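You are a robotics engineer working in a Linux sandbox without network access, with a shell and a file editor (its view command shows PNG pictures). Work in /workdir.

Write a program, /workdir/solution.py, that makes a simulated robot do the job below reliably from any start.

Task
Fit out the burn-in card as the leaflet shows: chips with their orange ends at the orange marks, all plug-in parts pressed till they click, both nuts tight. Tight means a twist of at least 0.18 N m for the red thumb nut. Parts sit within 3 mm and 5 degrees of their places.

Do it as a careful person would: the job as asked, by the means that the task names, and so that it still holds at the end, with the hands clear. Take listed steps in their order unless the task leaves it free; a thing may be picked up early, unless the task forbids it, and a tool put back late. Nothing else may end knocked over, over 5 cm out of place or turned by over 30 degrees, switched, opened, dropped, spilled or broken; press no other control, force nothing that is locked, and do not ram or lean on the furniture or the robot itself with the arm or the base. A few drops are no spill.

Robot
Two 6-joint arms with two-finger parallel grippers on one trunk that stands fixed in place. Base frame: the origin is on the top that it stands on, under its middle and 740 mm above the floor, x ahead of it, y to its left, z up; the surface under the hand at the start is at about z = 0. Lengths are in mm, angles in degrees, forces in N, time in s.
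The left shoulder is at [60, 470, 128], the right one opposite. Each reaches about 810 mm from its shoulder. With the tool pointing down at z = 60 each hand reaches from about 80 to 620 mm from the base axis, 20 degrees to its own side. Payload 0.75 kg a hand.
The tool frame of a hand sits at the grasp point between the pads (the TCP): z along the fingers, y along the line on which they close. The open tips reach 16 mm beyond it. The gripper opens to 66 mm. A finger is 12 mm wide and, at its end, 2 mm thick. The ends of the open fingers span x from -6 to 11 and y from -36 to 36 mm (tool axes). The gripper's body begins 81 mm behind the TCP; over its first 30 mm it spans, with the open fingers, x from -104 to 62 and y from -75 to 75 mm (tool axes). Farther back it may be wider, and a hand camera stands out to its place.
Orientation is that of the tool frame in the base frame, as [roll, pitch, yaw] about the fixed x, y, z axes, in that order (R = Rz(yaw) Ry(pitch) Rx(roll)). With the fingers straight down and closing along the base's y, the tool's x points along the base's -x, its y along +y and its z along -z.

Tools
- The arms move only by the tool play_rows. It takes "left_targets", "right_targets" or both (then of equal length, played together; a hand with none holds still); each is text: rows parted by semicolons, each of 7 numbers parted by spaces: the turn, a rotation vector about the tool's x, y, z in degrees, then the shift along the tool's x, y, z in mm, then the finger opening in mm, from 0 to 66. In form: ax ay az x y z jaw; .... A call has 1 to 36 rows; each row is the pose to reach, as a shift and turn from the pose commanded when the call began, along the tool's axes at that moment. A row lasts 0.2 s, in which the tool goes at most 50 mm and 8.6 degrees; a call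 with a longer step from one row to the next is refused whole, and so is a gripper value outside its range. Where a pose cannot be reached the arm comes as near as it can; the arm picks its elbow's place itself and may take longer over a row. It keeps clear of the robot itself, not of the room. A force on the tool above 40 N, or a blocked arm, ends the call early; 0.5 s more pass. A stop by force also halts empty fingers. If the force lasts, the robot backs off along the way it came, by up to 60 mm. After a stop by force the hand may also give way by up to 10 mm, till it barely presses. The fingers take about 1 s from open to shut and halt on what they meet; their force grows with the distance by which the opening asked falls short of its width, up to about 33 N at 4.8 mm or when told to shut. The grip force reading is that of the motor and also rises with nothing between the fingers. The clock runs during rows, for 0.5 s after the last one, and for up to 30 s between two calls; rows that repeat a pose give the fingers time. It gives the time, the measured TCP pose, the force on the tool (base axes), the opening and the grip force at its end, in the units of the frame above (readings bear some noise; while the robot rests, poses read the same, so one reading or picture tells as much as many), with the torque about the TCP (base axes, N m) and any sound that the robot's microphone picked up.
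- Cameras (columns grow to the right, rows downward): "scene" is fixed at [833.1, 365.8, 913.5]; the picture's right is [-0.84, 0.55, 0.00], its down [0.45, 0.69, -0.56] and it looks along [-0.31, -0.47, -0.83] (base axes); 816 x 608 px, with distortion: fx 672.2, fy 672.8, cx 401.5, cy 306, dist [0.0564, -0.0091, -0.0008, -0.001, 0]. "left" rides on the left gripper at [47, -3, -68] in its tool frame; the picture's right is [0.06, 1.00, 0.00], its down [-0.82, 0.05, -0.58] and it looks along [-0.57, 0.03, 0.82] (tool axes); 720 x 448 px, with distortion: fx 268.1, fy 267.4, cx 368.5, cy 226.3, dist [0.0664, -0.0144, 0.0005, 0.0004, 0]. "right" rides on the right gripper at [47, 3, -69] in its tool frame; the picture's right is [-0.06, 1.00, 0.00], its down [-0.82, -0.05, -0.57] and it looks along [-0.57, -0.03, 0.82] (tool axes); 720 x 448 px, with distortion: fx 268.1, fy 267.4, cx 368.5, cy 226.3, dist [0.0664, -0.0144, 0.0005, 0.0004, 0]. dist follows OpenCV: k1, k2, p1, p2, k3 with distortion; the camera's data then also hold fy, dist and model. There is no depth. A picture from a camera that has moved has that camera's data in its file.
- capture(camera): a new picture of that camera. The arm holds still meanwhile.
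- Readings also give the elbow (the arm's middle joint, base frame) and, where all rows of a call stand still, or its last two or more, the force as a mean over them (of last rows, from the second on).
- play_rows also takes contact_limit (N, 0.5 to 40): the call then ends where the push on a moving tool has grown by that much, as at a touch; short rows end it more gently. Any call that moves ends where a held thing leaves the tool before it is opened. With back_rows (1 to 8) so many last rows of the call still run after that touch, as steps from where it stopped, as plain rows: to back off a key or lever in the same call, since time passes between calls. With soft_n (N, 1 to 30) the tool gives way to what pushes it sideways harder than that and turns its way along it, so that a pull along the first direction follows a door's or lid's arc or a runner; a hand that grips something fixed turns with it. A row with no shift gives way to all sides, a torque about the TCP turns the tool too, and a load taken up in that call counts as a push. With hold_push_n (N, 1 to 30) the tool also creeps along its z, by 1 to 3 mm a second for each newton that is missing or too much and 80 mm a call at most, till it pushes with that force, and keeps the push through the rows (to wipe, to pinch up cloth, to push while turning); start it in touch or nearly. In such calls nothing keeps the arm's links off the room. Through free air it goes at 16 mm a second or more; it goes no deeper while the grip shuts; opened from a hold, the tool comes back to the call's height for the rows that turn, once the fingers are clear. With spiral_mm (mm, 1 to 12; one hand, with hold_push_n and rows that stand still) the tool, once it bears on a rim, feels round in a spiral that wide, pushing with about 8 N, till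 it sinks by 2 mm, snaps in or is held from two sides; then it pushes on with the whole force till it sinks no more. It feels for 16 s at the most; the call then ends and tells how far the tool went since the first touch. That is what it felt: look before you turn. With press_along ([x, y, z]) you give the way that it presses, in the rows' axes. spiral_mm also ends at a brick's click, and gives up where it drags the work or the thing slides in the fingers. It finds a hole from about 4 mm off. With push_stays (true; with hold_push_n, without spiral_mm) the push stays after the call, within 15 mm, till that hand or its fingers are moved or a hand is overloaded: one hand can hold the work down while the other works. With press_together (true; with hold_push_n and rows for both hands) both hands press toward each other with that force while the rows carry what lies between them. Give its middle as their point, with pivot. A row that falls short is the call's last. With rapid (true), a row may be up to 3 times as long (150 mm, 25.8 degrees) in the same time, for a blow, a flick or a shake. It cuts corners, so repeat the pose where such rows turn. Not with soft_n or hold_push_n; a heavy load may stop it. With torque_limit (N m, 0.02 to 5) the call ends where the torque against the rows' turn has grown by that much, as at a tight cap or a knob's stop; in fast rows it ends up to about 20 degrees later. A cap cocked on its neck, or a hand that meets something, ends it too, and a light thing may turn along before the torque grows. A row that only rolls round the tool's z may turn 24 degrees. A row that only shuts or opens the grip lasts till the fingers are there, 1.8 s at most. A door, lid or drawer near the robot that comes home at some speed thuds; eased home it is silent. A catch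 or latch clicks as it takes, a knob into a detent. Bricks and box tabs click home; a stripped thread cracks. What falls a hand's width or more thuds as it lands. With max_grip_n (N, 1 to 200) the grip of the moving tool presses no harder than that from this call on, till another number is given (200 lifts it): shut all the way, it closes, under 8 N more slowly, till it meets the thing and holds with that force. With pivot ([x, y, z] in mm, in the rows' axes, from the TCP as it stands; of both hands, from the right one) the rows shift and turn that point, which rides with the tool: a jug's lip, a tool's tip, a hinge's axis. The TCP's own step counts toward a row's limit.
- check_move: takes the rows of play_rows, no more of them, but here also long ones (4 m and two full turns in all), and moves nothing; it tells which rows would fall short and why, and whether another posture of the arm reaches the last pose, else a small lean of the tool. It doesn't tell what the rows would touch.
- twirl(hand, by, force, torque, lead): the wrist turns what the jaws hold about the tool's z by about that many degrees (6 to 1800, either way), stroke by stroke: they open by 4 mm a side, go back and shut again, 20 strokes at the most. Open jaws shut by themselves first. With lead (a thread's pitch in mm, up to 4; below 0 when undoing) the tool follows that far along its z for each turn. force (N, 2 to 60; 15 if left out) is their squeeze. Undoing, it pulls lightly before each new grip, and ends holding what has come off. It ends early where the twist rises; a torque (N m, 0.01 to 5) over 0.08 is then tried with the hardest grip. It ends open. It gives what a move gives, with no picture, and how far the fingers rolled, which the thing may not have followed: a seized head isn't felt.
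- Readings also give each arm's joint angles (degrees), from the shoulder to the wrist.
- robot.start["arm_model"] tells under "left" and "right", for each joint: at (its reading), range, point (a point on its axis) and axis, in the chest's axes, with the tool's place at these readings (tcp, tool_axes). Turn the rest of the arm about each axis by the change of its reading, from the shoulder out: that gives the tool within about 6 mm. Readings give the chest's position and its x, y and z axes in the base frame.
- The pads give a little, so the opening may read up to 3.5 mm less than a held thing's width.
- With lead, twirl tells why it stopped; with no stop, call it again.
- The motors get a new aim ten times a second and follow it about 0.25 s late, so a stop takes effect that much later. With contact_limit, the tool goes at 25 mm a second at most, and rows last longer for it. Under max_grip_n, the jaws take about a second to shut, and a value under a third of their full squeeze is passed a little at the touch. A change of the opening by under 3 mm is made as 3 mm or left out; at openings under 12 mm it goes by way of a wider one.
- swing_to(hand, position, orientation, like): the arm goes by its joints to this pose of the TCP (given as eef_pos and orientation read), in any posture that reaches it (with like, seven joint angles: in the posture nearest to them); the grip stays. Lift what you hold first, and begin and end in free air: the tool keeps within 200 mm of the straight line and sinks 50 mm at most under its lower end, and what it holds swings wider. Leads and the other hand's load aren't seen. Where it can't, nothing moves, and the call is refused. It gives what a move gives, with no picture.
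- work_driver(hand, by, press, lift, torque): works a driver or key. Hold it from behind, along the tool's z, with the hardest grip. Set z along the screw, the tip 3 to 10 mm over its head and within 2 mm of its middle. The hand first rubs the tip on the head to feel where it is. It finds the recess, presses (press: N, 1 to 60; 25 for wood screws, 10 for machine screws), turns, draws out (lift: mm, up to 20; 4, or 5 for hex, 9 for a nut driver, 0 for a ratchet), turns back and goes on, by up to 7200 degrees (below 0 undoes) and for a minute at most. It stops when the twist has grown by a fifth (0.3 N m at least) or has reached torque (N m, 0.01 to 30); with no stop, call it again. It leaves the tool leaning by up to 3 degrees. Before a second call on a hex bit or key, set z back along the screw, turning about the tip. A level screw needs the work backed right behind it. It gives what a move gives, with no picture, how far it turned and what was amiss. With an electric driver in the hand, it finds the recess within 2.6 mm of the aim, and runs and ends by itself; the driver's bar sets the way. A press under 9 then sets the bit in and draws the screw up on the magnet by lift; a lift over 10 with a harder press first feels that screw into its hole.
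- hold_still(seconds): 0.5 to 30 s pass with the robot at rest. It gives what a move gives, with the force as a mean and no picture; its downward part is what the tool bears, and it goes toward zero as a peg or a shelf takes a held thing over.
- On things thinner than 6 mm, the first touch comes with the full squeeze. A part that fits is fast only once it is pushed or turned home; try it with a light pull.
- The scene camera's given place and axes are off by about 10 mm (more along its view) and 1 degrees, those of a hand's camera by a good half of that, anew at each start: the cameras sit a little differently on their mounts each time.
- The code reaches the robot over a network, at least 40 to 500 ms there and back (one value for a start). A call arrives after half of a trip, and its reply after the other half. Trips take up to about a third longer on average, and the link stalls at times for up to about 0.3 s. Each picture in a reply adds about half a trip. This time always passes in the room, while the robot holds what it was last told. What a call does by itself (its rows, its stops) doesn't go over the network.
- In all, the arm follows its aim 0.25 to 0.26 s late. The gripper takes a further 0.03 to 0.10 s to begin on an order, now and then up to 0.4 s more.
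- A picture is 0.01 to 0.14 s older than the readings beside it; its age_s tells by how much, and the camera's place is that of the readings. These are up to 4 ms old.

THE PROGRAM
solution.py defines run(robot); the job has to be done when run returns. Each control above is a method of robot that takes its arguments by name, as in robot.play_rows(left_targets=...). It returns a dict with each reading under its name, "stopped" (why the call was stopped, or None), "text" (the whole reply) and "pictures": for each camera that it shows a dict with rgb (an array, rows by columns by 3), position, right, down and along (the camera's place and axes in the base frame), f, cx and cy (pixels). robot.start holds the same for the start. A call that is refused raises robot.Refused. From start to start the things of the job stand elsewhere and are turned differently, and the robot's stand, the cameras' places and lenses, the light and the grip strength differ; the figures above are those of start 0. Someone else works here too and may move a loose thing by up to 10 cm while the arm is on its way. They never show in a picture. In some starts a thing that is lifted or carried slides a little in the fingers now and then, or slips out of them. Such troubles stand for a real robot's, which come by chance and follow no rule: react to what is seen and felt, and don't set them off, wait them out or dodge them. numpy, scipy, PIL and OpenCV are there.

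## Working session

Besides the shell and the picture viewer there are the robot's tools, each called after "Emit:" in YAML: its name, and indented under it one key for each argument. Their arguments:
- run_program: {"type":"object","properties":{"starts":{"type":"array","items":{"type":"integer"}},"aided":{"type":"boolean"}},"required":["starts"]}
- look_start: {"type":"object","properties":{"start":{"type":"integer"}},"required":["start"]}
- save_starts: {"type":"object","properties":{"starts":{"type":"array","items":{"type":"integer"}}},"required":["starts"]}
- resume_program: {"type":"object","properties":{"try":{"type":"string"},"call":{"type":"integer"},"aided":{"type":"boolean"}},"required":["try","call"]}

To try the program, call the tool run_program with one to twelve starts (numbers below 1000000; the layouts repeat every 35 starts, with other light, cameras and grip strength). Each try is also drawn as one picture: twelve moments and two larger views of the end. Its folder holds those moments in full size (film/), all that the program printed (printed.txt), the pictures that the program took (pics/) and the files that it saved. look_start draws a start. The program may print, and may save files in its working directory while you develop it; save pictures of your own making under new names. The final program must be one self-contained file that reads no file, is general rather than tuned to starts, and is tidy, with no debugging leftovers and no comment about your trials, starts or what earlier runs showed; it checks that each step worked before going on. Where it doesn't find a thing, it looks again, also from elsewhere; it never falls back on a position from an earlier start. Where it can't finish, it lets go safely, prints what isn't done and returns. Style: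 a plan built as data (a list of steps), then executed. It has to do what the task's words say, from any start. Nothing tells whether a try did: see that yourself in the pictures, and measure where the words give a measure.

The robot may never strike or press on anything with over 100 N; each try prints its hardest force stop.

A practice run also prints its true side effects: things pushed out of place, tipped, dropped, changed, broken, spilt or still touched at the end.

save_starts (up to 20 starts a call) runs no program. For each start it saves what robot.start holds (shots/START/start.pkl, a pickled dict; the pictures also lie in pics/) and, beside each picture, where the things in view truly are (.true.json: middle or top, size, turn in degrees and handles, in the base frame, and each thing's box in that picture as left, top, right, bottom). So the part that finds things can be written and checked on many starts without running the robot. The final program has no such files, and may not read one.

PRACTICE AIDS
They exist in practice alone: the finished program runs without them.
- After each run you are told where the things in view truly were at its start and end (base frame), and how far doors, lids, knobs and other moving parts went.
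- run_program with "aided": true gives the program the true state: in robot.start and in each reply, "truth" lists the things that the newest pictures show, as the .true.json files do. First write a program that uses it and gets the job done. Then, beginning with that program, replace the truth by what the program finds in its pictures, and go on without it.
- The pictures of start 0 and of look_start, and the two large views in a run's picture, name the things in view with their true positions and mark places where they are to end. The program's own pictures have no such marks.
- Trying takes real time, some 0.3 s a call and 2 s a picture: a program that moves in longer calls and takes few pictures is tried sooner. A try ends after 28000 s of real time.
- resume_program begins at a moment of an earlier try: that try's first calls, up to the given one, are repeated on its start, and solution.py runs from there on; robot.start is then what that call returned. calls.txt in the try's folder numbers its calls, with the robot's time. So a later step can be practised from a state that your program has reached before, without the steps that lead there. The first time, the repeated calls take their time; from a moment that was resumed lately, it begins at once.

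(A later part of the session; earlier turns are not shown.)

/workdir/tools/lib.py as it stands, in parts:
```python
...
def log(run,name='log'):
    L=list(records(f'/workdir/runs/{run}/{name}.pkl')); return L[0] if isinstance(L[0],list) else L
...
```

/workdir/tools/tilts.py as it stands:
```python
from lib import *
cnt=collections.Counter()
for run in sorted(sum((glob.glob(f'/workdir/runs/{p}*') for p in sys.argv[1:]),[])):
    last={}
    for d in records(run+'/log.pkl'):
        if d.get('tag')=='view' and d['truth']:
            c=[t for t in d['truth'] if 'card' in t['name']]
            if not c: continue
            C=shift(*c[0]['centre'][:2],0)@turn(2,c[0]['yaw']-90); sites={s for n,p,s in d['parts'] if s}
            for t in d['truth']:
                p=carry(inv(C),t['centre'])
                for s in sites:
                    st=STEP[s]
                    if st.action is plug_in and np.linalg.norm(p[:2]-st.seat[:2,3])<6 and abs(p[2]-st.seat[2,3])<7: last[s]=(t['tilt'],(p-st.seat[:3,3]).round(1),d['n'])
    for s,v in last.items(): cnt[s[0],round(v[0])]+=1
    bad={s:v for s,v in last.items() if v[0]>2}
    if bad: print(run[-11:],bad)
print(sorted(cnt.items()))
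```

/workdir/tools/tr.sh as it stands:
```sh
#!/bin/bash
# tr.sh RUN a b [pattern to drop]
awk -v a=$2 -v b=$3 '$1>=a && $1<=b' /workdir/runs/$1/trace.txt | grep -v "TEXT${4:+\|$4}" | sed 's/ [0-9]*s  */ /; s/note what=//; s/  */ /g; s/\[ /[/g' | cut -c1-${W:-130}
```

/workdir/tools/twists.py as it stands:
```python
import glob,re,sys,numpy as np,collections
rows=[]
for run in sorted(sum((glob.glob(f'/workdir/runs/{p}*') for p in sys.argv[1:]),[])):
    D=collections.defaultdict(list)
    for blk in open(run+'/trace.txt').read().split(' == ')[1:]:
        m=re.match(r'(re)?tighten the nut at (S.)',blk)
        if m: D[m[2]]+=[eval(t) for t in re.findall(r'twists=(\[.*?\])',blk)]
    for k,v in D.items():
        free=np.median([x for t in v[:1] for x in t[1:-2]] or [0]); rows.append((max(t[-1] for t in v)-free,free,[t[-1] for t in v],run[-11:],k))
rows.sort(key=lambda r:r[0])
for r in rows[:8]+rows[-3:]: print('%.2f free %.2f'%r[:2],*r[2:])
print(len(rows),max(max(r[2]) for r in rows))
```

```bash
cd /workdir/tools; python tilts.py 031 | cut -c1-200; python twists.py 031; grep -c leant ../runs/031*/trace.txt; W=170 ./tr.sh 031_start107 740 900
```

```text
31_start107 {'J1': (3, array([ 0.3, -0.5,  0. ]), 2394)}
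31_start121 {'R3': (3, array([0., 0., 0.]), 2136)}
[(('F', 0), 6), (('F', 1), 10), (('F', 2), 4), (('J', 1), 3), (('J', 3), 1), (('K', 1), 1), (('K', 2), 1), (('R', 0), 9), (('R', 1), 30), (('R', 2), 1), (('R', 3), 1), (('U', 0), 47), (('U', 1), 1)]
0.13 free 0.42 [0.5, 0.55] 31_start107 S2
0.19 free 0.37 [0.56, 0.53] 31_start107 S1
0.26 free 0.28 [0.54, 0.52] 31_start135 S1
0.41 free 0.30 [0.72, 0.58] 31_start111 S1
0.42 free 0.15 [0.06, 0.5, 0.56] 31_start135 S2
0.42 free 0.22 [0.64, 0.6] 31_start120 S1
0.42 free 0.24 [0.3, 0.66, 0.54] 31_start134 S1
0.42 free 0.20 [0.56, 0.62] 31_start111 S2
0.62 free 0.07 [0.06, 0.56, 0.69] 31_start120 S2
0.65 free 0.07 [0.18, 0.5, 0.72] 31_start123 S2
0.70 free 0.26 [0.58, 0.96] 31_start123 S1
22 0.96
../runs/031_start107/trace.txt:0
../runs/031_start111/trace.txt:0
../runs/031_start113/trace.txt:0
../runs/031_start120/trace.txt:0
../runs/031_start121/trace.txt:0
../runs/031_start123/trace.txt:0
../runs/031_start125/trace.txt:0
../runs/031_start126/trace.txt:0
../runs/031_start130/trace.txt:0
../runs/031_start133/trace.txt:0
../runs/031_start134/trace.txt:0
../runs/031_start135/trace.txt:0
740 line hop=(-1, -0.9) error=[0.4 -0.5 2.3 -1.1 -0.2 0.3]
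743 touch below=1.2 error=[1.9 -2.8 -1.2 -1.2 -0.2 0.4]
744 hold [0.2 0. 0. 0.1 -2.8 0. ] [0.5 -0. -0.7 0. -4.6 0.1] [(41, 63), (47, 54)]
744 touch below=1.2 corner=-0.8 error=[1.9 -2.8 -1.2 -1.2 -0.2 0.4] clicked=False
751 hold [0.2 0. 0.1 0. -2.8 0.1] [0.4 0. -0.4 0. -3.7 0.1] [(46, 63), (52, 58)]
751 card [-0.5 0.1 -0.2 -0. 0. 0. ] 80 93
755 line hop=(1, -0.9) error=[0.1 -0.1 0.3 0.2 0.1 0. ]
757 touch below=10.1 error=[-0.8 0.4 -10.1 1. 0.8 -0. ]
758 hold [0.2 0. 0.2 0. -2.8 0. ] [0.2 0. 0. 0. -2.3 -0. ] [(41, 63), (54, 63)]
758 touch below=10.1 corner=8.8 error=[-0.8 0.4 -10.1 1. 0.8 -0. ] clicked=False
771 laid left=6.0 error=[0.3 0.2 3.3 1.1 1.8 -0.1]
781 hold [0. 0. -0. 0. -0.3 -0.1] [0.3 -0. -0.6 0.1 -1.3 -0. ] [(43, 63), (47, 59)]
781 card [-0.4 -0.2 -0.4 -0. -0. -0. ] 82 91
787 line hop=(-1, 0.9) error=[1.9 -0.4 2. -0.9 0. 0. ]
790 touch below=0.9 error=[3.3 -2.5 -0.9 -1.1 0.1 0.1]
791 hold [0.1 -0. -0.1 -0.1 -0.7 -0.1] [0.3 -0. -0.6 0. -1.4 -0. ] [(47, 61), (47, 57)]
791 touch below=0.9 corner=-0.5 error=[3.3 -2.5 -0.9 -1.1 0.1 0.1] clicked=False
801 hold [0.1 0. -0.1 -0.1 -1.2 -0.1] [0.2 -0. -0.2 0.1 -1.4 -0. ] [(51, 63), (51, 58)]
801 card [-0.4 0.1 -0.2 0.1 -0. 0.1] 86 94
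805 hold [0.1 0. -0.2 -0.1 -1.3 -0.1] [0.1 -0. -0.1 -0.1 -0.9 -0.1] [(53, 63), (45, 61)]
805 card [-0.5 -0.1 -0.3 0.1 -0.1 0.1] 81 89
816 line hop=(2, 0) error=[-1.1 -0.3 1.5 0.5 -0.3 -0. ]
818 touch below=10.4 error=[-0.9 -0.1 -10.4 1.6 0.3 0.1]
819 hold [0.1 0. -0.1 -0.1 -1.6 0. ] [0.1 0. 0. -0. -0.8 0. ] [(49, 63), (54, 58)]
819 touch below=10.4 corner=6.0 error=[-0.9 -0.1 -10.4 1.6 0.3 0.1] clicked=False
832 laid left=9.7 error=[0.3 0.2 3.8 2.5 1.4 -0. ]
837 hold [0.2 0. -0.2 -0.1 -1.6 -0. ] [0.2 0. -0.3 -0. -1.6 -0. ] [(49, 60), (46, 61)]
837 card [-0.3 -0.3 -0.5 0.1 -0.1 0. ] 83 92
848 line hop=(-2, 0) error=[-0.9 -0.6 -1.2 -0.2 0.2 0.1]
850 touch below=1.1 error=[-0.6 -0.7 -1.1 -0.3 0.1 0.1]
851 hold [0.2 0. -0.2 -0.1 -1.7 -0. ] [0.2 -0. -0.5 -0.1 -1.6 0. ] [(52, 58), (45, 61)]
851 touch below=1.1 corner=0.6 error=[-0.6 -0.7 -1.1 -0.3 0.1 0.1] clicked=False
860 MISHAP the clamp bar does not go down at the studs
860 == recover
864 hold [0.2 0. -0.1 -0.1 -1.6 -0. ] [0.2 -0. -0.2 -0. -1.5 0. ] [(56, 58), (57, 58)]
866 hold [0. 0. 0.4 -0.1 -1.7 0. ] [-0.1 0. 0.7 -0. -1.8 0. ] [(53, 58), (56, 58)]
878 down error=[-0.2 -1.3 -0.2 -0.2 -0.7 0.2] left=-0.2
881 == clamp bar at the studs
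885 refit clamp n2 m1.15 tilt1 [407. 220.1 12.2] moved 1
885 move clamp bar [407. 220.1 12.2] z [-0. 0. 1.] left w20 [0. 0. 0.] 15>15 c1.2 final
895 pick error=[0.9 -1.1 0.9 -0.6 -0.7 0.3] depth=8.0
899 hold [-0.1 0.1 -0.4 0.1 -0.1 0.2] [-0.1 0.1 -0.5 0.1 0.6 0.2] [(58, 63), (56, 65)]
899 card [-0.3 -0.1 -0.2 -0. 0. -0. ] 110 125
```

View /workdir/runs/031_start107/film.png

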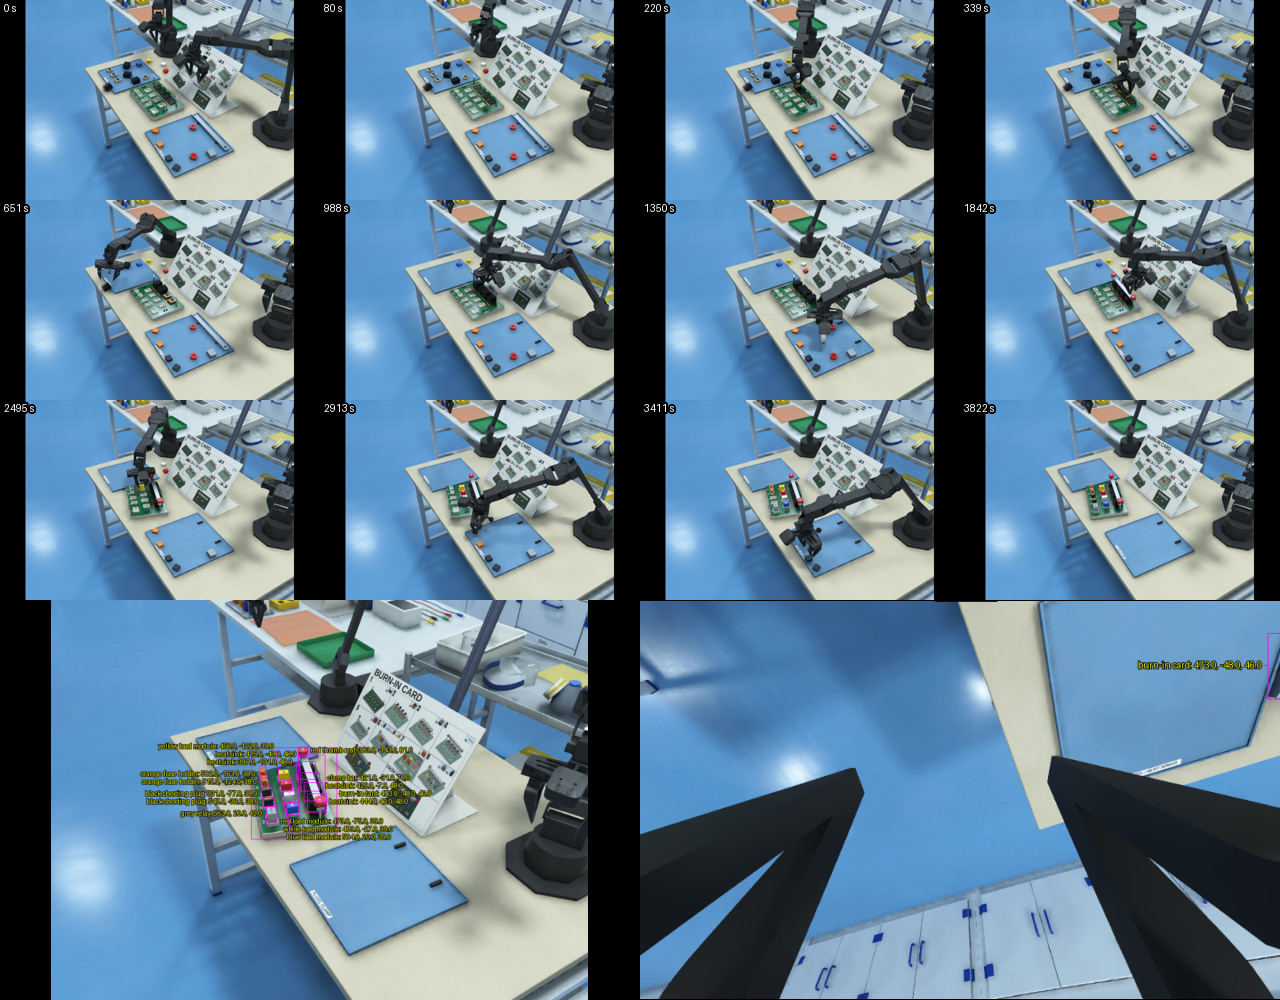

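```bash
cd /workdir/tools; W=190 ./tr.sh 031_start107 900 1620 "hold\|axle" | cut -c1-230 | head -150
```

```text
905 card [-0.4 0.1 -0.4 -0.1 0.1 -0. ] 101 111
910 line hop=(0, 0) error=[0.6 -0.4 -0.1 0.1 0.1 0.2]
912 touch below=13.5 error=[-0.8 -1.6 -13.5 0.7 0.9 -0.1]
913 touch below=13.5 corner=9.8 error=[-0.8 -1.6 -13.5 0.7 0.9 -0.1] clicked=False
923 laid left=8.2 error=[0.8 -2.8 1.4 2.9 1.2 -0.1]
927 card [-0.3 -0.3 -0.5 0. 0. -0. ] 97 109
927 off error=[-0.1 -1.9 1. -1.1 0.1 -0.2]
927 == thumb nut at S1
931 refit thumb n2 m0.89 tilt0 [355.1 227.4 17.4] moved 0
931 move thumb nut [355.1 227.4 18. ] z [-0. 0. 1.] left w29 [-2.9 1.7 -2.4] 10>10 c2.1 [271. 0. 10.]
942 pick error=[0.8 -0.1 0.1 -0.6 -0.6 0.5] depth=9.3
957 down error=[0.5 0.9 -0.8 -0. -0.3 -0.3] left=-0.8
962 refit thumb n1 m0.87 tilt2 [271.8 0.7 8.5] moved 2
962 move thumb nut [271.8 0.7 10. ] z [-0. 0. 1.] right w29 [-2.9 1.7 -2.7] 5>5 c0.6 final
979 pick error=[-0.7 1.2 0.1 0.7 0.2 -0.4] depth=9.2
983 card [-0.3 -0. 0.1 -0.2 0.1 -0. ] 84 88
988 card [-0.1 0.1 -0.2 -0.2 -0. -0.1] 68 74
989 line hop=(0, 0) error=[0.1 0.3 3.2 0.6 -0.1 -0.1]
992 touch below=8.4 error=[-0.4 -0.1 -8.4 -0.2 0.7 -0.3]
993 touch below=8.4 corner=8.1 error=[-0.4 -0.1 -8.4 -0.2 0.7 -0.3] clicked=False
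998 laid left=0.4 error=[-0.2 0.1 0. -0.2 1.4 -0.5]
1002 card [-0.2 -0.2 0.2 -0.3 -0. -0. ] 89 92
1002 off error=[0.2 -0. -0.6 0. 0.1 1.6]
1002 == thumb nut at S2
1009 refit thumb n2 m0.91 tilt1 [456.4 371. 17. ] moved 0
1009 move thumb nut [456.4 371. 18. ] z [-0. 0. 1.] left w29 [2.9 -1.7 -2.7] 5>5 c0.5 final
1011 MISHAP a part is not where it was
1011 == recover
1018 found kind=relay at=[384.1 398.1 17.7] score=79.4 kept=True
1018 == thumb nut at S2
1020 refit thumb n1 m0.89 tilt1 [455.8 371.6 15.7] moved 2
1020 move thumb nut [455.8 371.6 18. ] z [0. -0. 1.] left w29 [-0. -3.4 -2.7] 5>5 c0.5 final
1027 pick error=[-1.1 0.3 0.6 -0.4 -0.3 0.6] depth=9.2
1031 card [-0.1 0.4 0.1 0.1 -0.1 0.1] 98 105
1036 card [-0. 0.5 -0.1 0.2 -0.1 0. ] 78 82
1043 line hop=(0, 0) error=[0.5 -0.1 2.9 -0.2 0. 0.4]
1046 touch below=10.0 error=[-0. 0.2 -10. 0.7 1.2 0.5]
1047 touch below=10.0 corner=9.7 error=[-0. 0.2 -10. 0.7 1.2 0.5] clicked=False
1051 laid left=-0.5 error=[0.3 0.2 -1. 1. 1.7 0.5]
1055 card [0.2 0.4 -0.1 0.1 -0.1 0.1] 91 97
1055 off error=[0.2 -0. -0.8 0. -0.3 2.3]
1055 == run the nut at S1 down
1060 card [-0.3 -0.2 1.2 -0.2 -0. 0.1] 35 44
1060 stance side=right q=[48. 21.5 86. -1.3 70.9 -160. ] lean=0.0
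1076 stroke width=27.5 turned=319.6
1081 stroke width=27.5 turned=639.0
1093 stroke width=27.5 turned=958.8
1119 stroke width=27.5 turned=1278.5
1124 stroke width=27.5 turned=1598.0
1139 stroke width=27.7 turned=1917.7
1142 == run the nut at S2 down
1147 card [-2. -1. -0.6 0.3 0. -0.9] 48 58
1147 stance side=left q=[-50.6 29.1 73.7 2.5 79.1 -160. ] lean=0.0
1159 stroke width=28.1 turned=319.4
1165 STOP play_rows stopped in row 10 (left hand): the held thing left the tool; the commanded pose is now the measured one
1165 stroke width=0.0 turned=515.6
1172 card [8.4 -9.9 0. 0.3 -0.1 -4.6] 31 42
1172 stance side=left q=[-50.6 29.1 73.7 2.5 79.1 -160. ] lean=0.0
1186 STOP play_rows stopped in row 4 (left hand): the held thing left the tool; the commanded pose is now the measured one
1186 stroke width=29.0 turned=635.6
1193 card [-0.2 0.1 -0.6 0.4 0. -0.1] 47 53
1193 stance side=left q=[-49.5 32.6 67.8 2.5 81.5 -160. ] lean=0.0
1209 STOP play_rows stopped in row 5 (left hand): the held thing left the tool; the commanded pose is now the measured one
1209 stroke width=24.1 turned=755.6
1216 card [-0.2 0.2 -0.9 0.4 -0. -0. ] 45 52
1216 stance side=left q=[-49.5 32.6 67.8 2.5 81.5 -160. ] lean=0.0
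1232 STOP play_rows stopped in row 6 (left hand): the held thing left the tool; the commanded pose is now the measured one
1232 stroke width=23.8 turned=875.6
1239 card [-0.1 0.3 -0.7 0.3 -0. -0.1] 47 54
1239 stance side=left q=[-49.5 32.6 67.8 2.5 81.5 -160. ] lean=0.0
1254 STOP play_rows stopped in row 10 (left hand): the held thing left the tool; the commanded pose is now the measured one
1254 stroke width=17.6 turned=1034.9
1261 card [12.2 -8.1 -0.2 0.2 0. -4.4] 26 41
1261 stance side=left q=[-49.5 32.6 67.8 2.5 81.5 -160. ] lean=0.0
1282 STOP play_rows stopped in row 10 (left hand): the held thing left the tool; the commanded pose is now the measured one
1282 stroke width=14.6 turned=1212.3
1289 card [13.6 -8.3 1. 0.2 -0. -5.1] 23 34
1289 stance side=left q=[-48. 36.8 60.4 2.5 84.7 -160. ] lean=0.0
1310 STOP play_rows stopped in row 9 (left hand): the held thing left the tool; the commanded pose is now the measured one
1310 stroke width=4.7 turned=1386.0
1317 card [-6.1 11.6 -1.5 0.3 -0.4 6.5] 33 64
1317 stance side=left q=[-46.5 42.5 50.3 2.5 89.1 -160. ] lean=0.0
1331 STOP play_rows stopped in row 8 (left hand): the held thing left the tool; the commanded pose is now the measured one
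1331 stroke width=13.0 turned=1516.5
1338 card [5.2 -6.6 0.2 0.1 -0.1 -5.2] 29 37
1338 stance side=left q=[-47.5 37.1 59.9 2.5 84.9 -160. ] lean=0.0
1351 STOP play_rows stopped in row 10 (left hand): the held thing left the tool; the commanded pose is now the measured one
1351 stroke width=0.0 turned=1715.7
1358 card [-11.4 0.6 2.3 0.2 0. -5.7] 16 43
1358 MISHAP the card is not where it was
1358 == recover
1360 == run the nut at S2 down
1364 card [1. -0.8 0.8 0.1 -0.3 -0. ] 43 45
1364 stance side=left q=[-44.8 45.6 44.5 2.7 89.8 -160. ] lean=2.0
1392 stroke width=28.1 turned=1919.2
1395 == tighten the nut at S2
1397 card [0.3 -0.4 0.3 0.1 -0.3 0.3] 42 45
1397 stance side=left q=[-44.8 45.6 44.5 2.7 89.8 -160. ] lean=2.0
1442 twists twists=[0.0, 0.36, 0.3, 0.19, 0.39, 0.36, 0.4, 0.4, 0.4, 0.41, 0.39, 0.39, 0.48, 0.45, 0.46, 0.42, 0.42, 0.47, 0.43, 0.48, 0.43, 0.44, 0.48, 0.44, 0.47, 0.5] error=[0.1 -0.4 0.1]
1446 card [0.4 -0.4 0.3 0. -0.3 0.3] 116 123
1446 off error=[1.1 -0.4 2.8 0.1 -0.1 2.4]
1446 == tighten the nut at S1
1451 card [-0.2 -0.6 0.6 -0.2 0. 0.2] 29 35
1451 stance side=right q=[46.5 22.6 84.2 -1.3 71.5 -160. ] lean=0.0
1470 twists twists=[0.0, 0.38, 0.36, 0.26, 0.45, 0.48, 0.56] error=[0.6 0.1 -1. ]
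1474 card [-0.9 -0.5 0.5 -0.1 -0.1 0.3] 24 30
1474 off error=[0.3 -0. 0.5 -0.1 0.1 -2.7]
1474 == retighten the nut at S2
1479 card [0.3 -0.2 0.1 0.1 -0.2 0.3] 47 54
1479 stance side=left q=[-44.8 45.6 44.5 2.7 89.8 -160. ] lean=2.0
1494 twists twists=[0.0, 0.44, 0.42, 0.43, 0.31, 0.22, 0.46, 0.55] error=[0.4 1.1 -1.5]
1498 card [0.5 -0.2 -0.1 0.3 -0. 0.2] 45 59
1498 off error=[-0.3 0.9 2.7 -0.2 0.1 0. ]
1498 == retighten the nut at S1
1503 card [-0.2 -0.7 0.7 -0.1 -0.1 0.2] 31 35
1503 stance side=right q=[46.5 22.6 84.2 -1.3 71.5 -160. ] lean=0.0
1516 twists twists=[0.0, 0.53] error=[-1. -0.2 0.4]
1520 card [-0.3 -0.6 0.2 0. -0.1 0.1] 14 18
1520 off error=[0.3 0.1 0.8 -0.3 -0.1 -3.7]
1520 == yellow load module at R1
1524 refit yellow n2 m0.92 tilt1 [226.2 -438.3 9.1] moved 0
1524 label kind=yellow load module sharpness=[0.8 0.5 -0.5 1.2] contrast=[0. 1. 0. 28.]
1524 move yellow load module [226.2 -438.3 8.8] z [0.6 0.8 -0. ] right w28 [0. 3. 6.] 45>45 c2.7 [383. -270. 22.]
1539 pick error=[0.5 -0.1 -0.2 0.1 -0.6 0.2] depth=9.3
1550 down error=[1.3 0. 0. 0.3 0.2 -0.3] left=0.1
1555 refit yellow n1 m0.88 tilt0 [384.5 -269.7 22.1] moved 0
1555 move yellow load module [384.5 -269.7 22. ] z [0. -0. 1.] right w28 [-0. 0. -3.] 0>0 c0.2 final
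1575 pick error=[0.8 0.9 -0.4 0.1 -0.6 0. ] depth=16.9
1579 card [0.1 0.3 -0.4 0.2 -0.1 0.2] 107 133
1584 card [-0.4 0.1 -0.4 0.3 -0.1 0.4] 106 135
1589 line hop=(0, 0) error=[0.3 0.7 3.4 0.1 -0. 0.1]
1593 touch below=1.6 error=[-0.1 -0. -1.6 -0.3 0.2 -0. ]
1595 touch below=3.5 corner=3.4 error=[-0.3 -0.2 -3.5 -0.4 0.1 0.1] clicked=False
1596 press force=14 strayed=[0.1 0.1 -3.2] read=[5.4 5.7 16.1] clicked=True
1596 pressed left=0.5 clicked=True
1599 == check R1
1601 card [-0.1 0.6 -0.4 0.2 -0.2 0.3] 168 201
1601 stance off=[-0.1 -0.1 0.3 -1.4 0.5 0.2] hits=29 seen=29
1601 == red load module at R2
1605 refit red lo n2 m0.84 tilt0 [196.3 -273.3 9.8] moved 1
1605 label kind=red load module sharpness=[0.7 0.8 -0.4 0.1] contrast=[32. 1. 1. 1.]
1605 move red load module [196.3 -273.3 8.8] z [-1. 0.1 0. ] right w28 [-3. 6. 0.] 0>0 c3.8 [313. -269. 16.8]
1619 pick error=[-0.2 -0.2 -0.8 -0. -0.1 0.5] depth=14.9
```

```bash
cd /workdir/tools; sed -n 1,200p lib.py; cat tr.sh
```

```text
import glob,pickle,json,sys,os,time
LOG=[]
for _f in sorted(glob.glob('/workdir/src/[0-9]*.py')): exec(compile(open(_f).read(),_f,'exec'))
np.set_printoptions(precision=2,suppress=True,linewidth=200)
def shot(i): return pickle.load(open(f'/workdir/shots/{i}/start.pkl','rb'))
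def truth(i):
    seen={}
    for c in ['scene','left','right']:
        for th in json.load(open(f'/workdir/shots/{i}/pics/000_{c}.true.json'))['things']: seen[(th['name'],tuple(th['centre']))]=th
    return list(seen.values())
def save(name,im): cv2.imwrite('/workdir/view/'+name+'.png',np.ascontiguousarray(im[:,:,::-1]))
def tile(T,n):
    T=list(T)
    while len(T)%n: T.append(T[0]*0)
    return np.vstack([np.hstack(T[i:i+n]) for i in range(0,len(T),n)])
def dots(im,uv,col=(255,0,0),s=1,r=1):
    for u in np.reshape(uv,(-1,2)):
        if np.abs(u).max()<3000: cv2.circle(im,(int(((u[0]+.5)*s-.5)*16),int(((u[1]+.5)*s-.5)*16)),int(16*r),col,-1,cv2.LINE_AA,4)
    return im
def reading(r,side):
    T=shift(r[side+'_eef_pos']); T[:3,:3]=Rotation.from_euler('xyz',r[side+'_orientation'],degrees=True).as_matrix(); return T
SH={'left':np.array([60,470,128.]),'right':np.array([60,-470,128.])}
def logview(d):
    v=View(dict(rgb=cv2.imdecode(d['jpg'],1),right=X,down=Y,along=Z,position=X,f=d['focal'][0],fy=d['focal'][1],cx=d['centre'][0],cy=d['centre'][1],dist=d['dist'])); v.pose=d['pose'].copy(); v.free=cv2.imdecode(d['free'],0); return v
def records(path):
    with open(path,'rb') as f:
        while True:
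            try: yield pickle.load(f)
            except EOFError: return
def log(run,name='log'):
    L=list(records(f'/workdir/runs/{run}/{name}.pkl')); return L[0] if isinstance(L[0],list) else L
KN={k.name:k for k in KINDS}
def bench_at(room,d,card=None):
    b=Bench.__new__(Bench); b.card,b.leaflet,b.trays,b.table=(room['card'] if card is None else card),room['leaflet'],room['trays'],room['table']; b.fixtures=[]; b.lost=[]; b.done={s for n,p,s in d["parts"]}
    class A:
        part=None
        def __init__(s,y): s.model=s; s.y=y
        def base(s): return shift(60,s.y,128)
    b.arms={'left':A(470),'right':A(-470)}; b.parts=[Part(KN[n],p.copy(),False,s) for n,p,s in d['parts']]; return b
def draw(v,kind,poses,h=60,s=2.,centre=None,text=None):
    c=v.project(poses[0][:3,3] if centre is None else centre); o=np.clip(c.astype(int)-h,0,np.array(v.rgb.shape[1::-1])-2*h)
    im=cv2.resize(v.rgb[o[1]:o[1]+2*h,o[0]:o[0]+2*h],None,fx=s,fy=s,interpolation=cv2.INTER_CUBIC)
    for P,col in zip(poses,((255,255,0),(255,0,255),(0,255,0))):
        if P is not None: dots(im,v.project(kind.edges(carry(inv(P),v.eye)).moved(P).points)-o,col,s)
    if text: cv2.putText(im,text,(3,14),0,.45,(255,255,0),1)
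    return im
def restore(run,n):
    s=[s for _,s in records(f'/workdir/runs/{run}/states.pkl') if s['n']<=n][-1]; part=lambda p: p and Part(KN[p[0]],*p[1:])
    b=Bench.__new__(Bench); vars(b).update(s['bench'],robot=None,parts=[part(p) for p in s['parts']],arms={})
    for side,d in s['arms'].items():
        a=b.arms[side]=Arm.__new__(Arm); a.model=Calibration.__new__(Calibration); vars(a.model).update(d['model']); vars(a).update(d['rest'],robot=None,part=part(d['part']))
    b.active=b.arms.get(s['active']); return b
STEP={s.name:s for s in PLAN}
_restore=restore
def restore(run,n):
    b=_restore(run,n)
    for s,a in b.arms.items(): a.shunned=[]; a.parked=np.array([25. if s=="left" else -25.,-20,95,0,100,0])
    return b
#!/bin/bash
# tr.sh RUN a b [pattern to drop]
awk -v a=$2 -v b=$3 '$1>=a && $1<=b' /workdir/runs/$1/trace.txt | grep -v "TEXT${4:+\|$4}" | sed 's/ [0-9]*s  */ /; s/note what=//; s/  */ /g; s/\[ /[/g' | cut -c1-${W:-130}
```

```bash
cd /workdir/tools; W=170 ./tr.sh 031_start107 300 660 "hold\|axle\| card" | head -120; sed -n 1,200p ../dev/spy.py | cut -c1-260
```

```text
308 pick error=[1.7 0.6 0.2 0.4 -0.6 -0.1] depth=14.3
326 line hop=(0, 0) error=[0.5 1.3 -0.6 0.6 0.2 -0. ]
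330 touch below=2.9 error=[2. 3.5 -2.9 0.9 0.1 -0.1]
331 touch below=2.9 corner=2.8 error=[2. 3.5 -2.9 0.9 0.1 -0.1] clicked=False
333 laid left=2.2 error=[1.9 3.1 2.2 0. 0. -0.1]
337 off error=[0. 0.9 -0.7 -0.1 -0. -0.1]
337 == heat sink at the top of U3
341 refit heat s n2 m0.42 tilt19 [578.2 -285.2 20.4] moved 1
343 refit heat s n3 m0.72 tilt19 [577.7 -285.8 20.8] moved 0
343 label kind=heat sink sharpness=[1.8 -1.4] contrast=[18. 8.]
343 move heat sink [578. -285.9 21.1] z [0.3 0. 0.9] right w35 [-3. 0. 2.] 10>30 c2.0 [463. -279. 22.2]
360 pick error=[0.6 0.3 0.1 -0.1 -0.6 0.1] depth=21.2
362 STOP play_rows stopped in row 6 (right hand): the held thing left the tool; the commanded pose is now the measured one
362 MISHAP the right arm was stopped: stopped in row 6 (right hand): the held thing left the tool; the commanded pose is now the measured one
362 == recover
377 refit heat s n2 m0.77 tilt16 [585.5 -288.9 19.7] moved 4
377 found kind=heat sink at=[585.5 -288.9 19.7] score=44.2 kept=True
377 == heat sink at the top of U3
381 refit heat s n2 m0.81 tilt17 [585.5 -288.7 19.9] moved 0
381 label kind=heat sink sharpness=[2. -1.5] contrast=[18. 14.]
381 move heat sink [585.5 -288.7 20. ] z [0.3 0. 1. ] right w35 [-3. 0. 2.] 13>30 c2.4 [323. -348. 22.2]
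397 pick error=[1.6 1.3 0.7 0.3 -0.9 0.1] depth=20.0
408 down error=[0.2 0.8 -1.1 0.3 0.5 -0.4] left=-1.0
413 refit heat s n1 m0.82 tilt3 [322.3 -347. 21.1] moved 1
413 move heat sink [322.3 -347. 22.2] z [-0. -0. 1.] right w44 [0. 3. -3.] 15>15 c0.5 final
432 pick error=[0.2 0.1 -0.2 0.3 -0.3 -0.7] depth=18.6
446 line hop=(0, 0) error=[-0. 0.3 1.9 -0.1 -0.5 0.1]
449 touch below=5.7 error=[-0.3 0.4 -5.7 -0.4 -0. 0. ]
450 touch below=5.7 corner=5.5 error=[-0.3 0.4 -5.7 -0.4 -0. 0. ] clicked=False
453 laid left=-0.4 error=[-0.2 0.7 -0.6 -0.6 0.1 0.3]
457 off error=[0.2 0.2 -0.9 0.6 -0.3 0.6]
457 == heat sink at the top of U4
461 refit heat s n2 m0.95 tilt0 [385.7 -440.2 21.6] moved 0
461 label kind=heat sink sharpness=[2. -1.7] contrast=[27. 23.]
461 move heat sink [385.7 -440.2 22.2] z [-0. -0. 1.] right w44 [0. 0. -3.] 15>15 c1.0 final
478 pick error=[0.1 0.1 -0.4 0.5 -0.4 -0.1] depth=18.6
504 line hop=(0, 0) error=[-2.7 -2.2 0.8 -0.6 0. 0.1]
508 touch below=5.7 error=[-0.6 0.2 -5.7 -0.4 0. 0. ]
509 touch below=5.7 corner=5.6 error=[-0.6 0.2 -5.7 -0.4 0. 0. ] clicked=False
512 laid left=-0.5 error=[-0.6 0.1 -0.7 -0.6 -0. 0. ]
516 off error=[-0.5 -0.4 -0.7 0.7 -0.2 0. ]
516 == check the heat sinks
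518 off error=[0.2 1.2 -0.8 0.3 0.3 -0.2]
520 off error=[0.5 5.3 0.3 0.1 -0.3 -0.5]
522 off error=[-0.6 2.4 -0.2 0.4 -0. 0.2]
524 off error=[0.6 -0.1 -0.9 0.2 -0. 1.1]
526 off error=[-0. -0.6 -1.1 0. 0.1 0.1]
526 == clamp bar at the studs
533 refit clamp n2 m1.19 tilt1 [305.7 285. 18.1] moved 2
533 move clamp bar [305.7 285. 18.1] z [-0. 0. 1.] left w20 [0. -0. -2.] 14>15 c0.9 final
548 pick error=[-0.5 0.7 -0.6 -0.1 -0.3 0.1] depth=9.6
566 line hop=(0, 0) error=[1.1 -1.4 4.6 -0.7 -0.9 0.1]
569 touch below=2.2 error=[1. -1.9 -2.2 -0.4 -0.6 0.1]
570 touch below=2.2 corner=2.0 error=[1. -1.9 -2.2 -0.4 -0.6 0.1] clicked=False
589 line hop=(0, 0) error=[0.2 -0.1 2.1 0. -0.2 0.1]
592 touch below=2.6 error=[0.4 -0.2 -2.6 0.3 0.1 0. ]
593 touch below=2.6 corner=2.2 error=[0.4 -0.2 -2.6 0.3 0.1 0. ] clicked=False
602 line hop=(1, 0) error=[-0.3 -0.1 1.7 0.3 0.2 -0.1]
604 touch below=12.6 error=[0.1 0.4 -12.6 1.4 0.7 0. ]
605 touch below=12.6 corner=7.8 error=[0.1 0.4 -12.6 1.4 0.7 0. ] clicked=False
616 laid left=10.9 error=[0.5 0.8 8. -1.2 1.3 0. ]
627 line hop=(-1, 0) error=[-0.2 -0.1 2. -0.2 0. -0. ]
630 touch below=2.3 error=[0.6 1.2 -2.3 0.5 0.3 0.2]
631 touch below=2.3 corner=1.9 error=[0.6 1.2 -2.3 0.5 0.3 0.2] clicked=False
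647 line hop=(0, 0.9) error=[1.5 -1.1 0.4 -0.3 0.3 0.1]
649 touch below=1.0 error=[3.6 -3. -1. -0.6 0.3 0.1]
650 touch below=1.0 corner=0.8 error=[3.6 -3. -1. -0.6 0.3 0.1] clicked=False


# ================================================================ DEV
import os, pickle, sys, time, traceback
np.set_printoptions(precision=1, suppress=True, linewidth=200)
TRACE = open("trace.txt", "w", buffering=1)
def trace(*a): print("%d %.0fs" % (SPY.n, SPY.t), *a, file=TRACE)
class Log:
    def __init__(s, name): s.f = open(name, "wb")
    def append(s, d):
        d.setdefault("n", SPY.n); pickle.dump(d, s.f); s.f.flush(); t = d.get("tag")
        ln = lambda T: np.degrees(np.arccos(np.clip(-T[2, 2], -1, 1)))
        if t == "move":
            m = d["move"]; trace("move", d["kind"], d["pose"][:3, 3], "z", d["pose"][:3, 2], *(("NONE",) if m is None else (m[0], "w%d" % m[2], carry(m[1], TIP), "%.0f>%.0f c%.1f" % (ln(d["pose"] @ m[1]), ln(m[3] @ m[1]), m[5]), "final" if m[4] else m[3][:3, 3
        elif t == "hold": trace("  hold", offset(d["was"], d["hold"]), offset(d["was"], d["slid"]), d["hits"])
        elif t == "refit": trace("  refit", d["kind"][:6], "n%d m%.2f tilt%.0f" % (d["count"], d["score"], d["tilt"]), *(() if d["pose"] is None else (d["pose"][:3, 3], "moved %.0f" % apart(d["was"], d["pose"])[0])))
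        elif t == "cardfit": trace("  card", offset(BENCH[0].card, d["pose"]), d["hits"], d["seen"])
        elif t in ("line", "touch", "press", "down", "off", "label", "note"): trace("  " + t, *["%s=%s" % (k, round(v, 1) if isinstance(v, float) else np.round(v * 100) if k == "contrast" else v) for k, v in d.items() if k not in ("tag", "n")])
class Spy:
    n = t = 0; truth = None
    def attach(s, robot):
        s.r = robot; s.start = robot.start; s.Refused = robot.Refused; s.truth = robot.start.get("truth")
    def __getattr__(s, name):
        def call(**k):
            r = getattr(s.r, name)(**k)
            s.n += 1
            s.last = r; s.truth = r.get("truth", s.truth); s.t = r.get("time", s.t)
            extra = [l for l in r["text"].split("\n") if l and not l.startswith(("left", "right", "time", "chest", "truth", "stops so far"))] if name != "capture" else []
            if extra: trace("TEXT", name, extra)
            if r.get("stopped"): trace("STOP", name, r["stopped"])
            return r
        return call
SPY = Spy(); LOG = Log("log.pkl"); CALLS = Log("calls.pkl")
_play = Arm.play
def spy_play(self, aims, jaw=None, rest=0, **o):
    q0 = self.q.copy()
    try: return _play(self, aims, jaw, rest, **o)
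    finally: CALLS.append(dict(side=self.side, q0=q0, q=self.q.copy(), aims=np.array(aims), force=self.force, torque=SPY.last.get(self.side + "_wrist_torque"), width=self.width, extra=sys._getframe(1).f_code.co_name + "<" + sys._getframe(2).f_code.co_name + "<
Arm.play = spy_play
def keep(tag, view, **more):
    LOG.append(dict(tag=tag, jpg=cv2.imencode(".jpg", view.rgb, [cv2.IMWRITE_JPEG_QUALITY, 98, cv2.IMWRITE_JPEG_SAMPLING_FACTOR, cv2.IMWRITE_JPEG_SAMPLING_FACTOR_444])[1], pose=view.pose.copy(), free=cv2.imencode(".png", view.free)[1], focal=view.focal, centre
_cap = Arm.capture
def spy_cap(self):
    q0 = self.q.copy(); v = _cap(self)
    keep("view", v, side=self.side, q=self.q.copy(), q0=q0, tool=self.tool, opening=v.opening, who=sys._getframe(1).f_code.co_name, who2=sys._getframe(2).f_code.co_name, who3=sys._getframe(3).f_code.co_name,
         parts=[(p.kind.name, p.pose.copy(), p.site) for p in BENCH[0].parts], held=self.part and (self.part.kind.name, self.grasped), truth=SPY.truth)
    return v
Arm.capture = spy_cap
_scene = Bench.scene
def spy_scene(b):
    v = _scene(b); keep("scene", v, who=sys._getframe(1).f_code.co_name, parts=[(p.kind.name, p.pose.copy(), p.site) for p in b.parts], truth=SPY.truth); return v
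Bench.scene = spy_scene
BENCH = []
_bear = Bench.take_bearings
def spy_bear(b):
    _bear(b); LOG.append(dict(tag="room", card=b.card, leaflet=b.leaflet, trays=b.trays, table=b.table, scene=b.scene_pose, fixtures=b.fixtures, truth=SPY.truth))
Bench.take_bearings = spy_bear
def state(b):
    part = lambda p: p and (p.kind.name, p.pose, p.oriented, p.site, p.seat, p.turned)
    return dict(n=SPY.n, parts=[part(p) for p in b.parts], active=b.active and b.active.side, bench={k: v for k, v in vars(b).items() if k not in ("robot", "arms", "parts", "active")},
                arms={s: dict(part=part(a.part), model=vars(a.model), rest={k: v for k, v in vars(a).items() if k not in ("robot", "part", "model")}) for s, a in b.arms.items()})
def restore(s, robot):
    K = {k.name: k for k in KINDS}; part = lambda p: p and Part(K[p[0]], *p[1:])
    b = Bench.__new__(Bench); vars(b).update(s["bench"], robot=robot, parts=[part(p) for p in s["parts"]], arms={})
    for side, d in s["arms"].items():
        a = b.arms[side] = Arm.__new__(Arm); a.model = Calibration.__new__(Calibration); vars(a.model).update(d["model"]); vars(a).update(d["rest"], robot=robot, part=part(d["part"]))
    b.active = b.arms.get(s["active"]); return b
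STATES = open("states.pkl", "wb")
def checkpoint(b, name): pickle.dump((name, state(b)), STATES); STATES.flush(); trace("==", name)
def records(path):
    with open(path, "rb") as f:
        while True:
            try: yield pickle.load(f)
            except EOFError: return
def begin(robot):
    SPY.attach(robot)
    if os.path.exists("/workdir/resume.txt") and robot.start["time"] > 0:
        name, n = open("/workdir/resume.txt").read().split()
        s = [s for _, s in records(f"/workdir/runs/{name}/states.pkl") if s["n"] == int(n)][-1]; b = restore(s, SPY); SPY.n = s["n"]
        LOG.append(dict(tag="room", card=b.card, leaflet=b.leaflet, trays=b.trays, table=b.table, scene=b.scene_pose, truth=None))
    else: b = Bench(SPY)
    BENCH.append(b); return b
```

```bash
cd /workdir/tools; cat ../src/42_parts.py | head -190; cat > a_.py <<'EOF'
from lib import *
L=log('031_start107')
last=None
for d in L:
    if d.get('tag')=='view' and d.get('truth') and 300<d['n']<1500:
        t=[(np.round(th['centre'],1).tolist(),round(th.get('turn',th.get('turned',0)) or 0,1)) for th in d['truth'] if th['name'] in('heat sink','clamp bar') and abs(th['centre'][0]-370)<12 and -70<th['centre'][1]<-15]
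        if t and t!=last: print(d['n'],d['who'],t); last=t
print([th for th in d['truth']][:2] if d.get('truth') else '')
EOF
python a_.py | head -40
```

```text
# ---------------------------------------------------------------- the parts

TURNS = np.array([frame(x, y, np.cross(x, y)) for x, y in itertools.product(np.vstack([np.eye(3), -np.eye(3)]), repeat=2)
                  if x @ y == 0])


def block(pose, size):
    return carry(pose, CORNERS * size)


@dataclass(eq=False)
class Kind:
    """A kind of part: a prism about its z, which points up once it is fitted."""
    name: str
    colour: str
    size: tuple
    count: int
    sides: int = 4
    bevel: float = .35
    marks: tuple = ()  # level patches: x, y, z, length, width, colour
    holes: tuple = ()  # through holes along z: x, diameter
    hub: float = 0.  # how far a collar stands out below
    fins: int = 0  # plates across x, whose tips are all there is of the top
    label: tuple = None  # what tells the top from the other faces: length, width, and its ink
    shade: float = None  # tells drab kinds apart: the log of their brightness against the ground
    clarity: float = 1.  # how well it stands out in pictures
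    halves: int = 2  # in how many turns about z it fits its place
    flips: bool = False  # whether it also fits upside down
    closings: tuple = (0, 1, 2)  # the axes along which fingers can close on it

    def __post_init__(self):
        self.size = np.array(self.size, float)
        angles = np.arange(self.sides) * 360 / self.sides
        normals = carry(turn(2, angles), [X])[:, 0]
        ring = carry(turn(2, angles + 180 / self.sides), [X])[:, 0] / np.cos(np.pi / self.sides)
        tops, feet = ((ring + way * Z) * (self.size - self.bevel) / 2 for way in (1, -1))
        self.corners = np.vstack([tops, feet])
        lines = [line for k in range(self.sides) for line in (
            (tops[k - 1], tops[k], Z, normals[k]), (feet[k - 1], feet[k], -Z, normals[k]),
            (feet[k], tops[k], normals[k], normals[(k + 1) % self.sides]))]
        counts = [int(np.clip(np.linalg.norm(b - a) / 3.5, 2, 30)) for a, b, _, _ in lines]
        combs = [self.fins > 0 and m[2] > .5 and abs(n[1]) > .5 for _, _, m, n in lines]
        counts = np.where(combs, self.fins, counts)
        self.rims = Edges.join([Edges.line(a, b, m + n, count, trim=1.06 if comb else .85)
                                for (a, b, m, n), count, comb in zip(lines, counts, combs)])
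        self.rim_faces = np.repeat([line[2:] for line in lines], counts, 0)
        self.details = [(1, edges) for x, y, z, length, width, _ in self.marks
                        for _, _, edges in rectangle(x, y, z, length, width, [3] * 4, (0, 0, 0))]
        ring = carry(turn(2, np.arange(0, 360, 30)), [X])[:, 0]
        self.details += [(way, Edges((x, 0, z) + diameter / 2 * ring, np.cross(Z, ring), ring, 0 * ring))
                         for x, diameter in self.holes for way, z in ((1, self.size[2] / 2), (-1, self.foot))]
        self.skin = np.vstack([self.rims.points[::2], self.solid(np.eye(4))])
        # Turns that leave the outline nearly as it is, and those after which the part fits its place just as well.
        self.lookalikes = TURNS[np.abs(np.abs(TURNS[:, :3, :3]) @ self.size - self.size).max(1) < 4.5]
        self.equals = turn(2, np.arange(self.halves) * 360 / self.halves)
        if self.flips:
            self.equals = np.vstack([self.equals, self.equals @ turn(0, 180)])

    def facing(self, eyes):
        """For each rim point, the cosines under which its two faces are seen."""
        return (unit(eyes[..., None, :] - self.rims.points)[..., None, :] * self.rim_faces).sum(-1)

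    def silhouette(self, eye):
        facing = self.facing(eye)
        edges = self.rims.only(facing.prod(1) < 0)
        edges.tint = np.full_like(edges.tint, 1 / 3)
        return edges

    def edges(self, eye):
        facing = self.facing(eye)
        creases = (facing.min(1) > .25) & (np.abs((self.rim_faces[:, 0] * self.rim_faces[:, 1]).sum(1)) < .1)
        end_on = np.abs((unit(eye - self.rims.points) * self.rims.along).sum(1)) > .94
        seen = [self.rims.only(((facing.prod(1) < 0) | creases) & ~end_on)]
        return Edges.join(seen + [e for way, e in self.details if way * unit(eye - e.points[0])[2] > .3])

    def rests(self):
        """The distinct ways to lie on a level top, as turns."""
        ways = []
        for way in TURNS:
            twins = self.lookalikes if self.label else self.equals
            if not any(np.allclose((way @ twin)[2, :3], old[2, :3]) for twin in twins for old in ways):
                ways.append(way)
        return np.array(ways)

    def tops(self):
        """The turns between which only a look at the top can decide."""
        if self.marks:
            return self.lookalikes
        return np.array(list({tuple(np.round(way[:3, 2])): way for way in self.lookalikes}.values()))

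    @property
    def squat(self):
        """Whether it lies best the way that it is fitted."""
        return self.size[2] < self.size[:2].min()

    @property
    def slim(self):
        """Whether it topples easily."""
        return self.size[2] > 1.8 * self.size[1]

    @property
    def foot(self):
        return -self.size[2] / 2 - self.hub

    def solid(self, pose):
        patches = [(0, 0, self.foot, *self.size[:2] / 2)] + [mark[:5] for mark in self.marks]
        patches = [block(pose @ shift(x, y, z), (length, width, 0)) for x, y, z, length, width in patches]
        return np.concatenate([carry(pose, self.corners), *patches], -2)

    def set_on(self, poses, height):
        """The poses, raised or lowered till the part's lowest point is at that height."""
        return shift((height - self.solid(poses)[..., 2].min(-1))[..., None] * Z) @ poses


# Inks: the colours that they add, and a window (across, along; in half millimetres) that their strokes never fill.
DARK_INK, PALE_INK = ((-.6, -.4, 0), (3, 15)), ((.5, .5, 0), (3, 15))
GOLD, FIN_TIPS = ((.2, .2, -.4), (15, 3)), ((.2, .2, 0), (15, 15))
CHIP = Kind("chip", "chip", (34, 25.5, 12.6), 4, bevel=0, halves=1,
            marks=((-2.27, 0, 8.5, 18.1, 18.1, "dark"), (13.65, 0, 6.3, 6.7, 25.5, "orange")))
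SINK = Kind("heat sink", "drab", (44, 35.8, 28.4), 4, bevel=0, fins=10, label=(36, 26, FIN_TIPS), shade=-1.3, clarity=.9)
BAR = Kind("clamp bar", "drab", (262, 20, 10), 1, bevel=0, holes=((-118, 10), (118, 10)), shade=.15, clarity=.65, flips=True, closings=(1,))
NUT = Kind("thumb nut", "red", (29, 29, 12), 2, sides=12, bevel=0, holes=((0, 8.5),), hub=4., halves=12, closings=(0,))
YELLOW_LOAD = Kind("yellow load module", "yellow", (28, 18, 28), 1, label=(5, 12, DARK_INK))
RED_LOAD = Kind("red load module", "red", (28, 18, 28), 1, label=(5, 12, PALE_INK))
WHITE_LOAD = Kind("white load module", "drab", (28, 18, 28), 1, label=(5, 12, DARK_INK), shade=.22, clarity=.85)
BLUE_LOAD = Kind("blue load module", "blue", (28, 18, 28), 1, label=(5, 12, PALE_INK))
FUSE = Kind("fuse holder", "orange", (24, 13, 26), 2, label=(15, 6, DARK_INK))
RELAY = Kind("relay", "drab", (30, 22, 34), 1, label=(20, 7, DARK_INK), shade=0.)
PLUG = Kind("shorting plug", "drab", (24, 13, 26), 2, label=(17, 4, GOLD), shade=-1.)
KINDS = [BAR, CHIP, SINK, NUT, YELLOW_LOAD, RED_LOAD, WHITE_LOAD, BLUE_LOAD, FUSE, RELAY, PLUG]


@dataclass(eq=False)
class Part:
    """A part that has been found. Till it is `oriented`, any lookalike of its pose may be the true one."""
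    kind: Kind
    pose: np.ndarray
    oriented: bool = False
    site: str = None  # where on the card it has been fitted
    seat: np.ndarray = None  # and its pose there, in the card's frame
    turned: float = 0.  # how far a nut has been run down

    def solid(self):
        return self.kind.solid(self.pose)

    def core(self):
        """Points along the part's middle line."""
        length = self.kind.size[0] - self.kind.size[1]
        return carry(self.pose, np.linspace(-length / 2, length / 2, 1 + int(length / 5))[:, None] * X)

    def may_hide(self, other, eye):
        nearer = np.linalg.norm(self.pose[:3, 3] - eye) < np.linalg.norm(other.pose[:3, 3] - eye)
        return nearer and self.solid()[:, 2].max() > other.solid()[:, 2].min() + 4

    def overlaps(self, other):
        return any((np.abs(carry(inv(one.pose), two.core())) < one.kind.size / 2 + two.kind.size.min() / 5).all(1).any()
                   for one, two in ((self, other), (other, self)))
312 line_up [([366.0, -43.0, 76.0], 0)]
316 line_up [([370.0, -44.0, 58.0], 0)]
331 entries [([372.0, -42.0, 51.0], 0)]
337 lower_on [([370.0, -38.0, 49.0], 0)]
552 line_up [([370.0, -38.0, 49.0], 0), ([370.0, -21.0, 120.0], 0)]
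557 line_up [([370.0, -38.0, 49.0], 0), ([369.0, -22.0, 101.0], 0)]
570 entries [([370.0, -38.0, 49.0], 0), ([372.0, -24.0, 97.0], 0)]
574 line_up [([370.0, -38.0, 49.0], 0), ([371.0, -23.0, 103.0], 0)]
582 line_up [([370.0, -38.0, 49.0], 0), ([370.0, -19.0, 101.0], 0)]
593 entries [([370.0, -38.0, 49.0], 0), ([371.0, -22.0, 96.0], 0)]
597 line_up [([370.0, -38.0, 49.0], 0), ([371.0, -23.0, 103.0], 0)]
605 entries [([370.0, -38.0, 49.0], 0), ([371.0, -20.0, 86.0], 0)]
620 line_up [([370.0, -39.0, 49.0], 0), ([371.0, -21.0, 104.0], 0)]
631 entries [([370.0, -39.0, 49.0], 0), ([371.0, -22.0, 96.0], 0)]
637 line_up [([370.0, -39.0, 49.0], 0), ([369.0, -23.0, 100.0], 0)]
650 entries [([370.0, -39.0, 48.0], 0), ([373.0, -25.0, 97.0], 0)]
655 line_up [([370.0, -39.0, 48.0], 0), ([372.0, -23.0, 100.0], 0)]
661 line_up [([370.0, -39.0, 48.0], 0), ([368.0, -22.0, 102.0], 0)]
677 entries [([370.0, -39.0, 48.0], 0), ([370.0, -21.0, 86.0], 0)]
694 line_up [([370.0, -39.0, 48.0], 0), ([373.0, -20.0, 101.0], 0)]
709 entries [([370.0, -39.0, 48.0], 0), ([369.0, -19.0, 88.0], 0)]
729 line_up [([370.0, -39.0, 48.0], 0), ([369.0, -19.0, 102.0], 0)]
744 entries [([370.0, -39.0, 48.0], 0), ([373.0, -25.0, 97.0], 0)]
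751 line_up [([370.0, -39.0, 48.0], 0), ([372.0, -23.0, 101.0], 0)]
758 entries [([370.0, -39.0, 48.0], 0), ([370.0, -19.0, 88.0], 0)]
781 line_up [([370.0, -39.0, 48.0], 0), ([370.0, -19.0, 104.0], 0)]
791 entries [([370.0, -39.0, 48.0], 0), ([373.0, -24.0, 97.0], 0)]
801 line_up [([370.0, -39.0, 48.0], 0), ([372.0, -24.0, 100.0], 0)]
805 line_up [([370.0, -39.0, 48.0], 0), ([370.0, -19.0, 102.0], 0)]
819 entries [([370.0, -39.0, 48.0], 0), ([369.0, -19.0, 88.0], 0)]
837 line_up [([370.0, -39.0, 48.0], 0), ([369.0, -19.0, 102.0], 0)]
851 entries [([370.0, -39.0, 48.0], 0), ([370.0, -24.0, 97.0], 0)]
864 put_aside [([370.0, -39.0, 48.0], 0), ([368.0, -22.0, 142.0], 0)]
866 set_down [([370.0, -39.0, 48.0], 0)]
899 line_up [([370.0, -39.0, 48.0], 0), ([368.0, -17.0, 118.0], 0)]
905 line_up [([370.0, -39.0, 48.0], 0), ([371.0, -18.0, 101.0], 0)]
913 entries [([370.0, -39.0, 48.0], 0), ([369.0, -19.0, 85.0], 0)]
927 lower_on [([370.0, -39.0, 48.0], 0), ([370.0, -19.0, 69.0], 0)]
1147 stand_over [([368.0, -40.0, 48.0], 0), ([368.0, -20.0, 71.0], 0)]
1172 stand_over [([377.0, -45.0, 48.0], 0), ([379.0, -26.0, 71.0], 0)]
```

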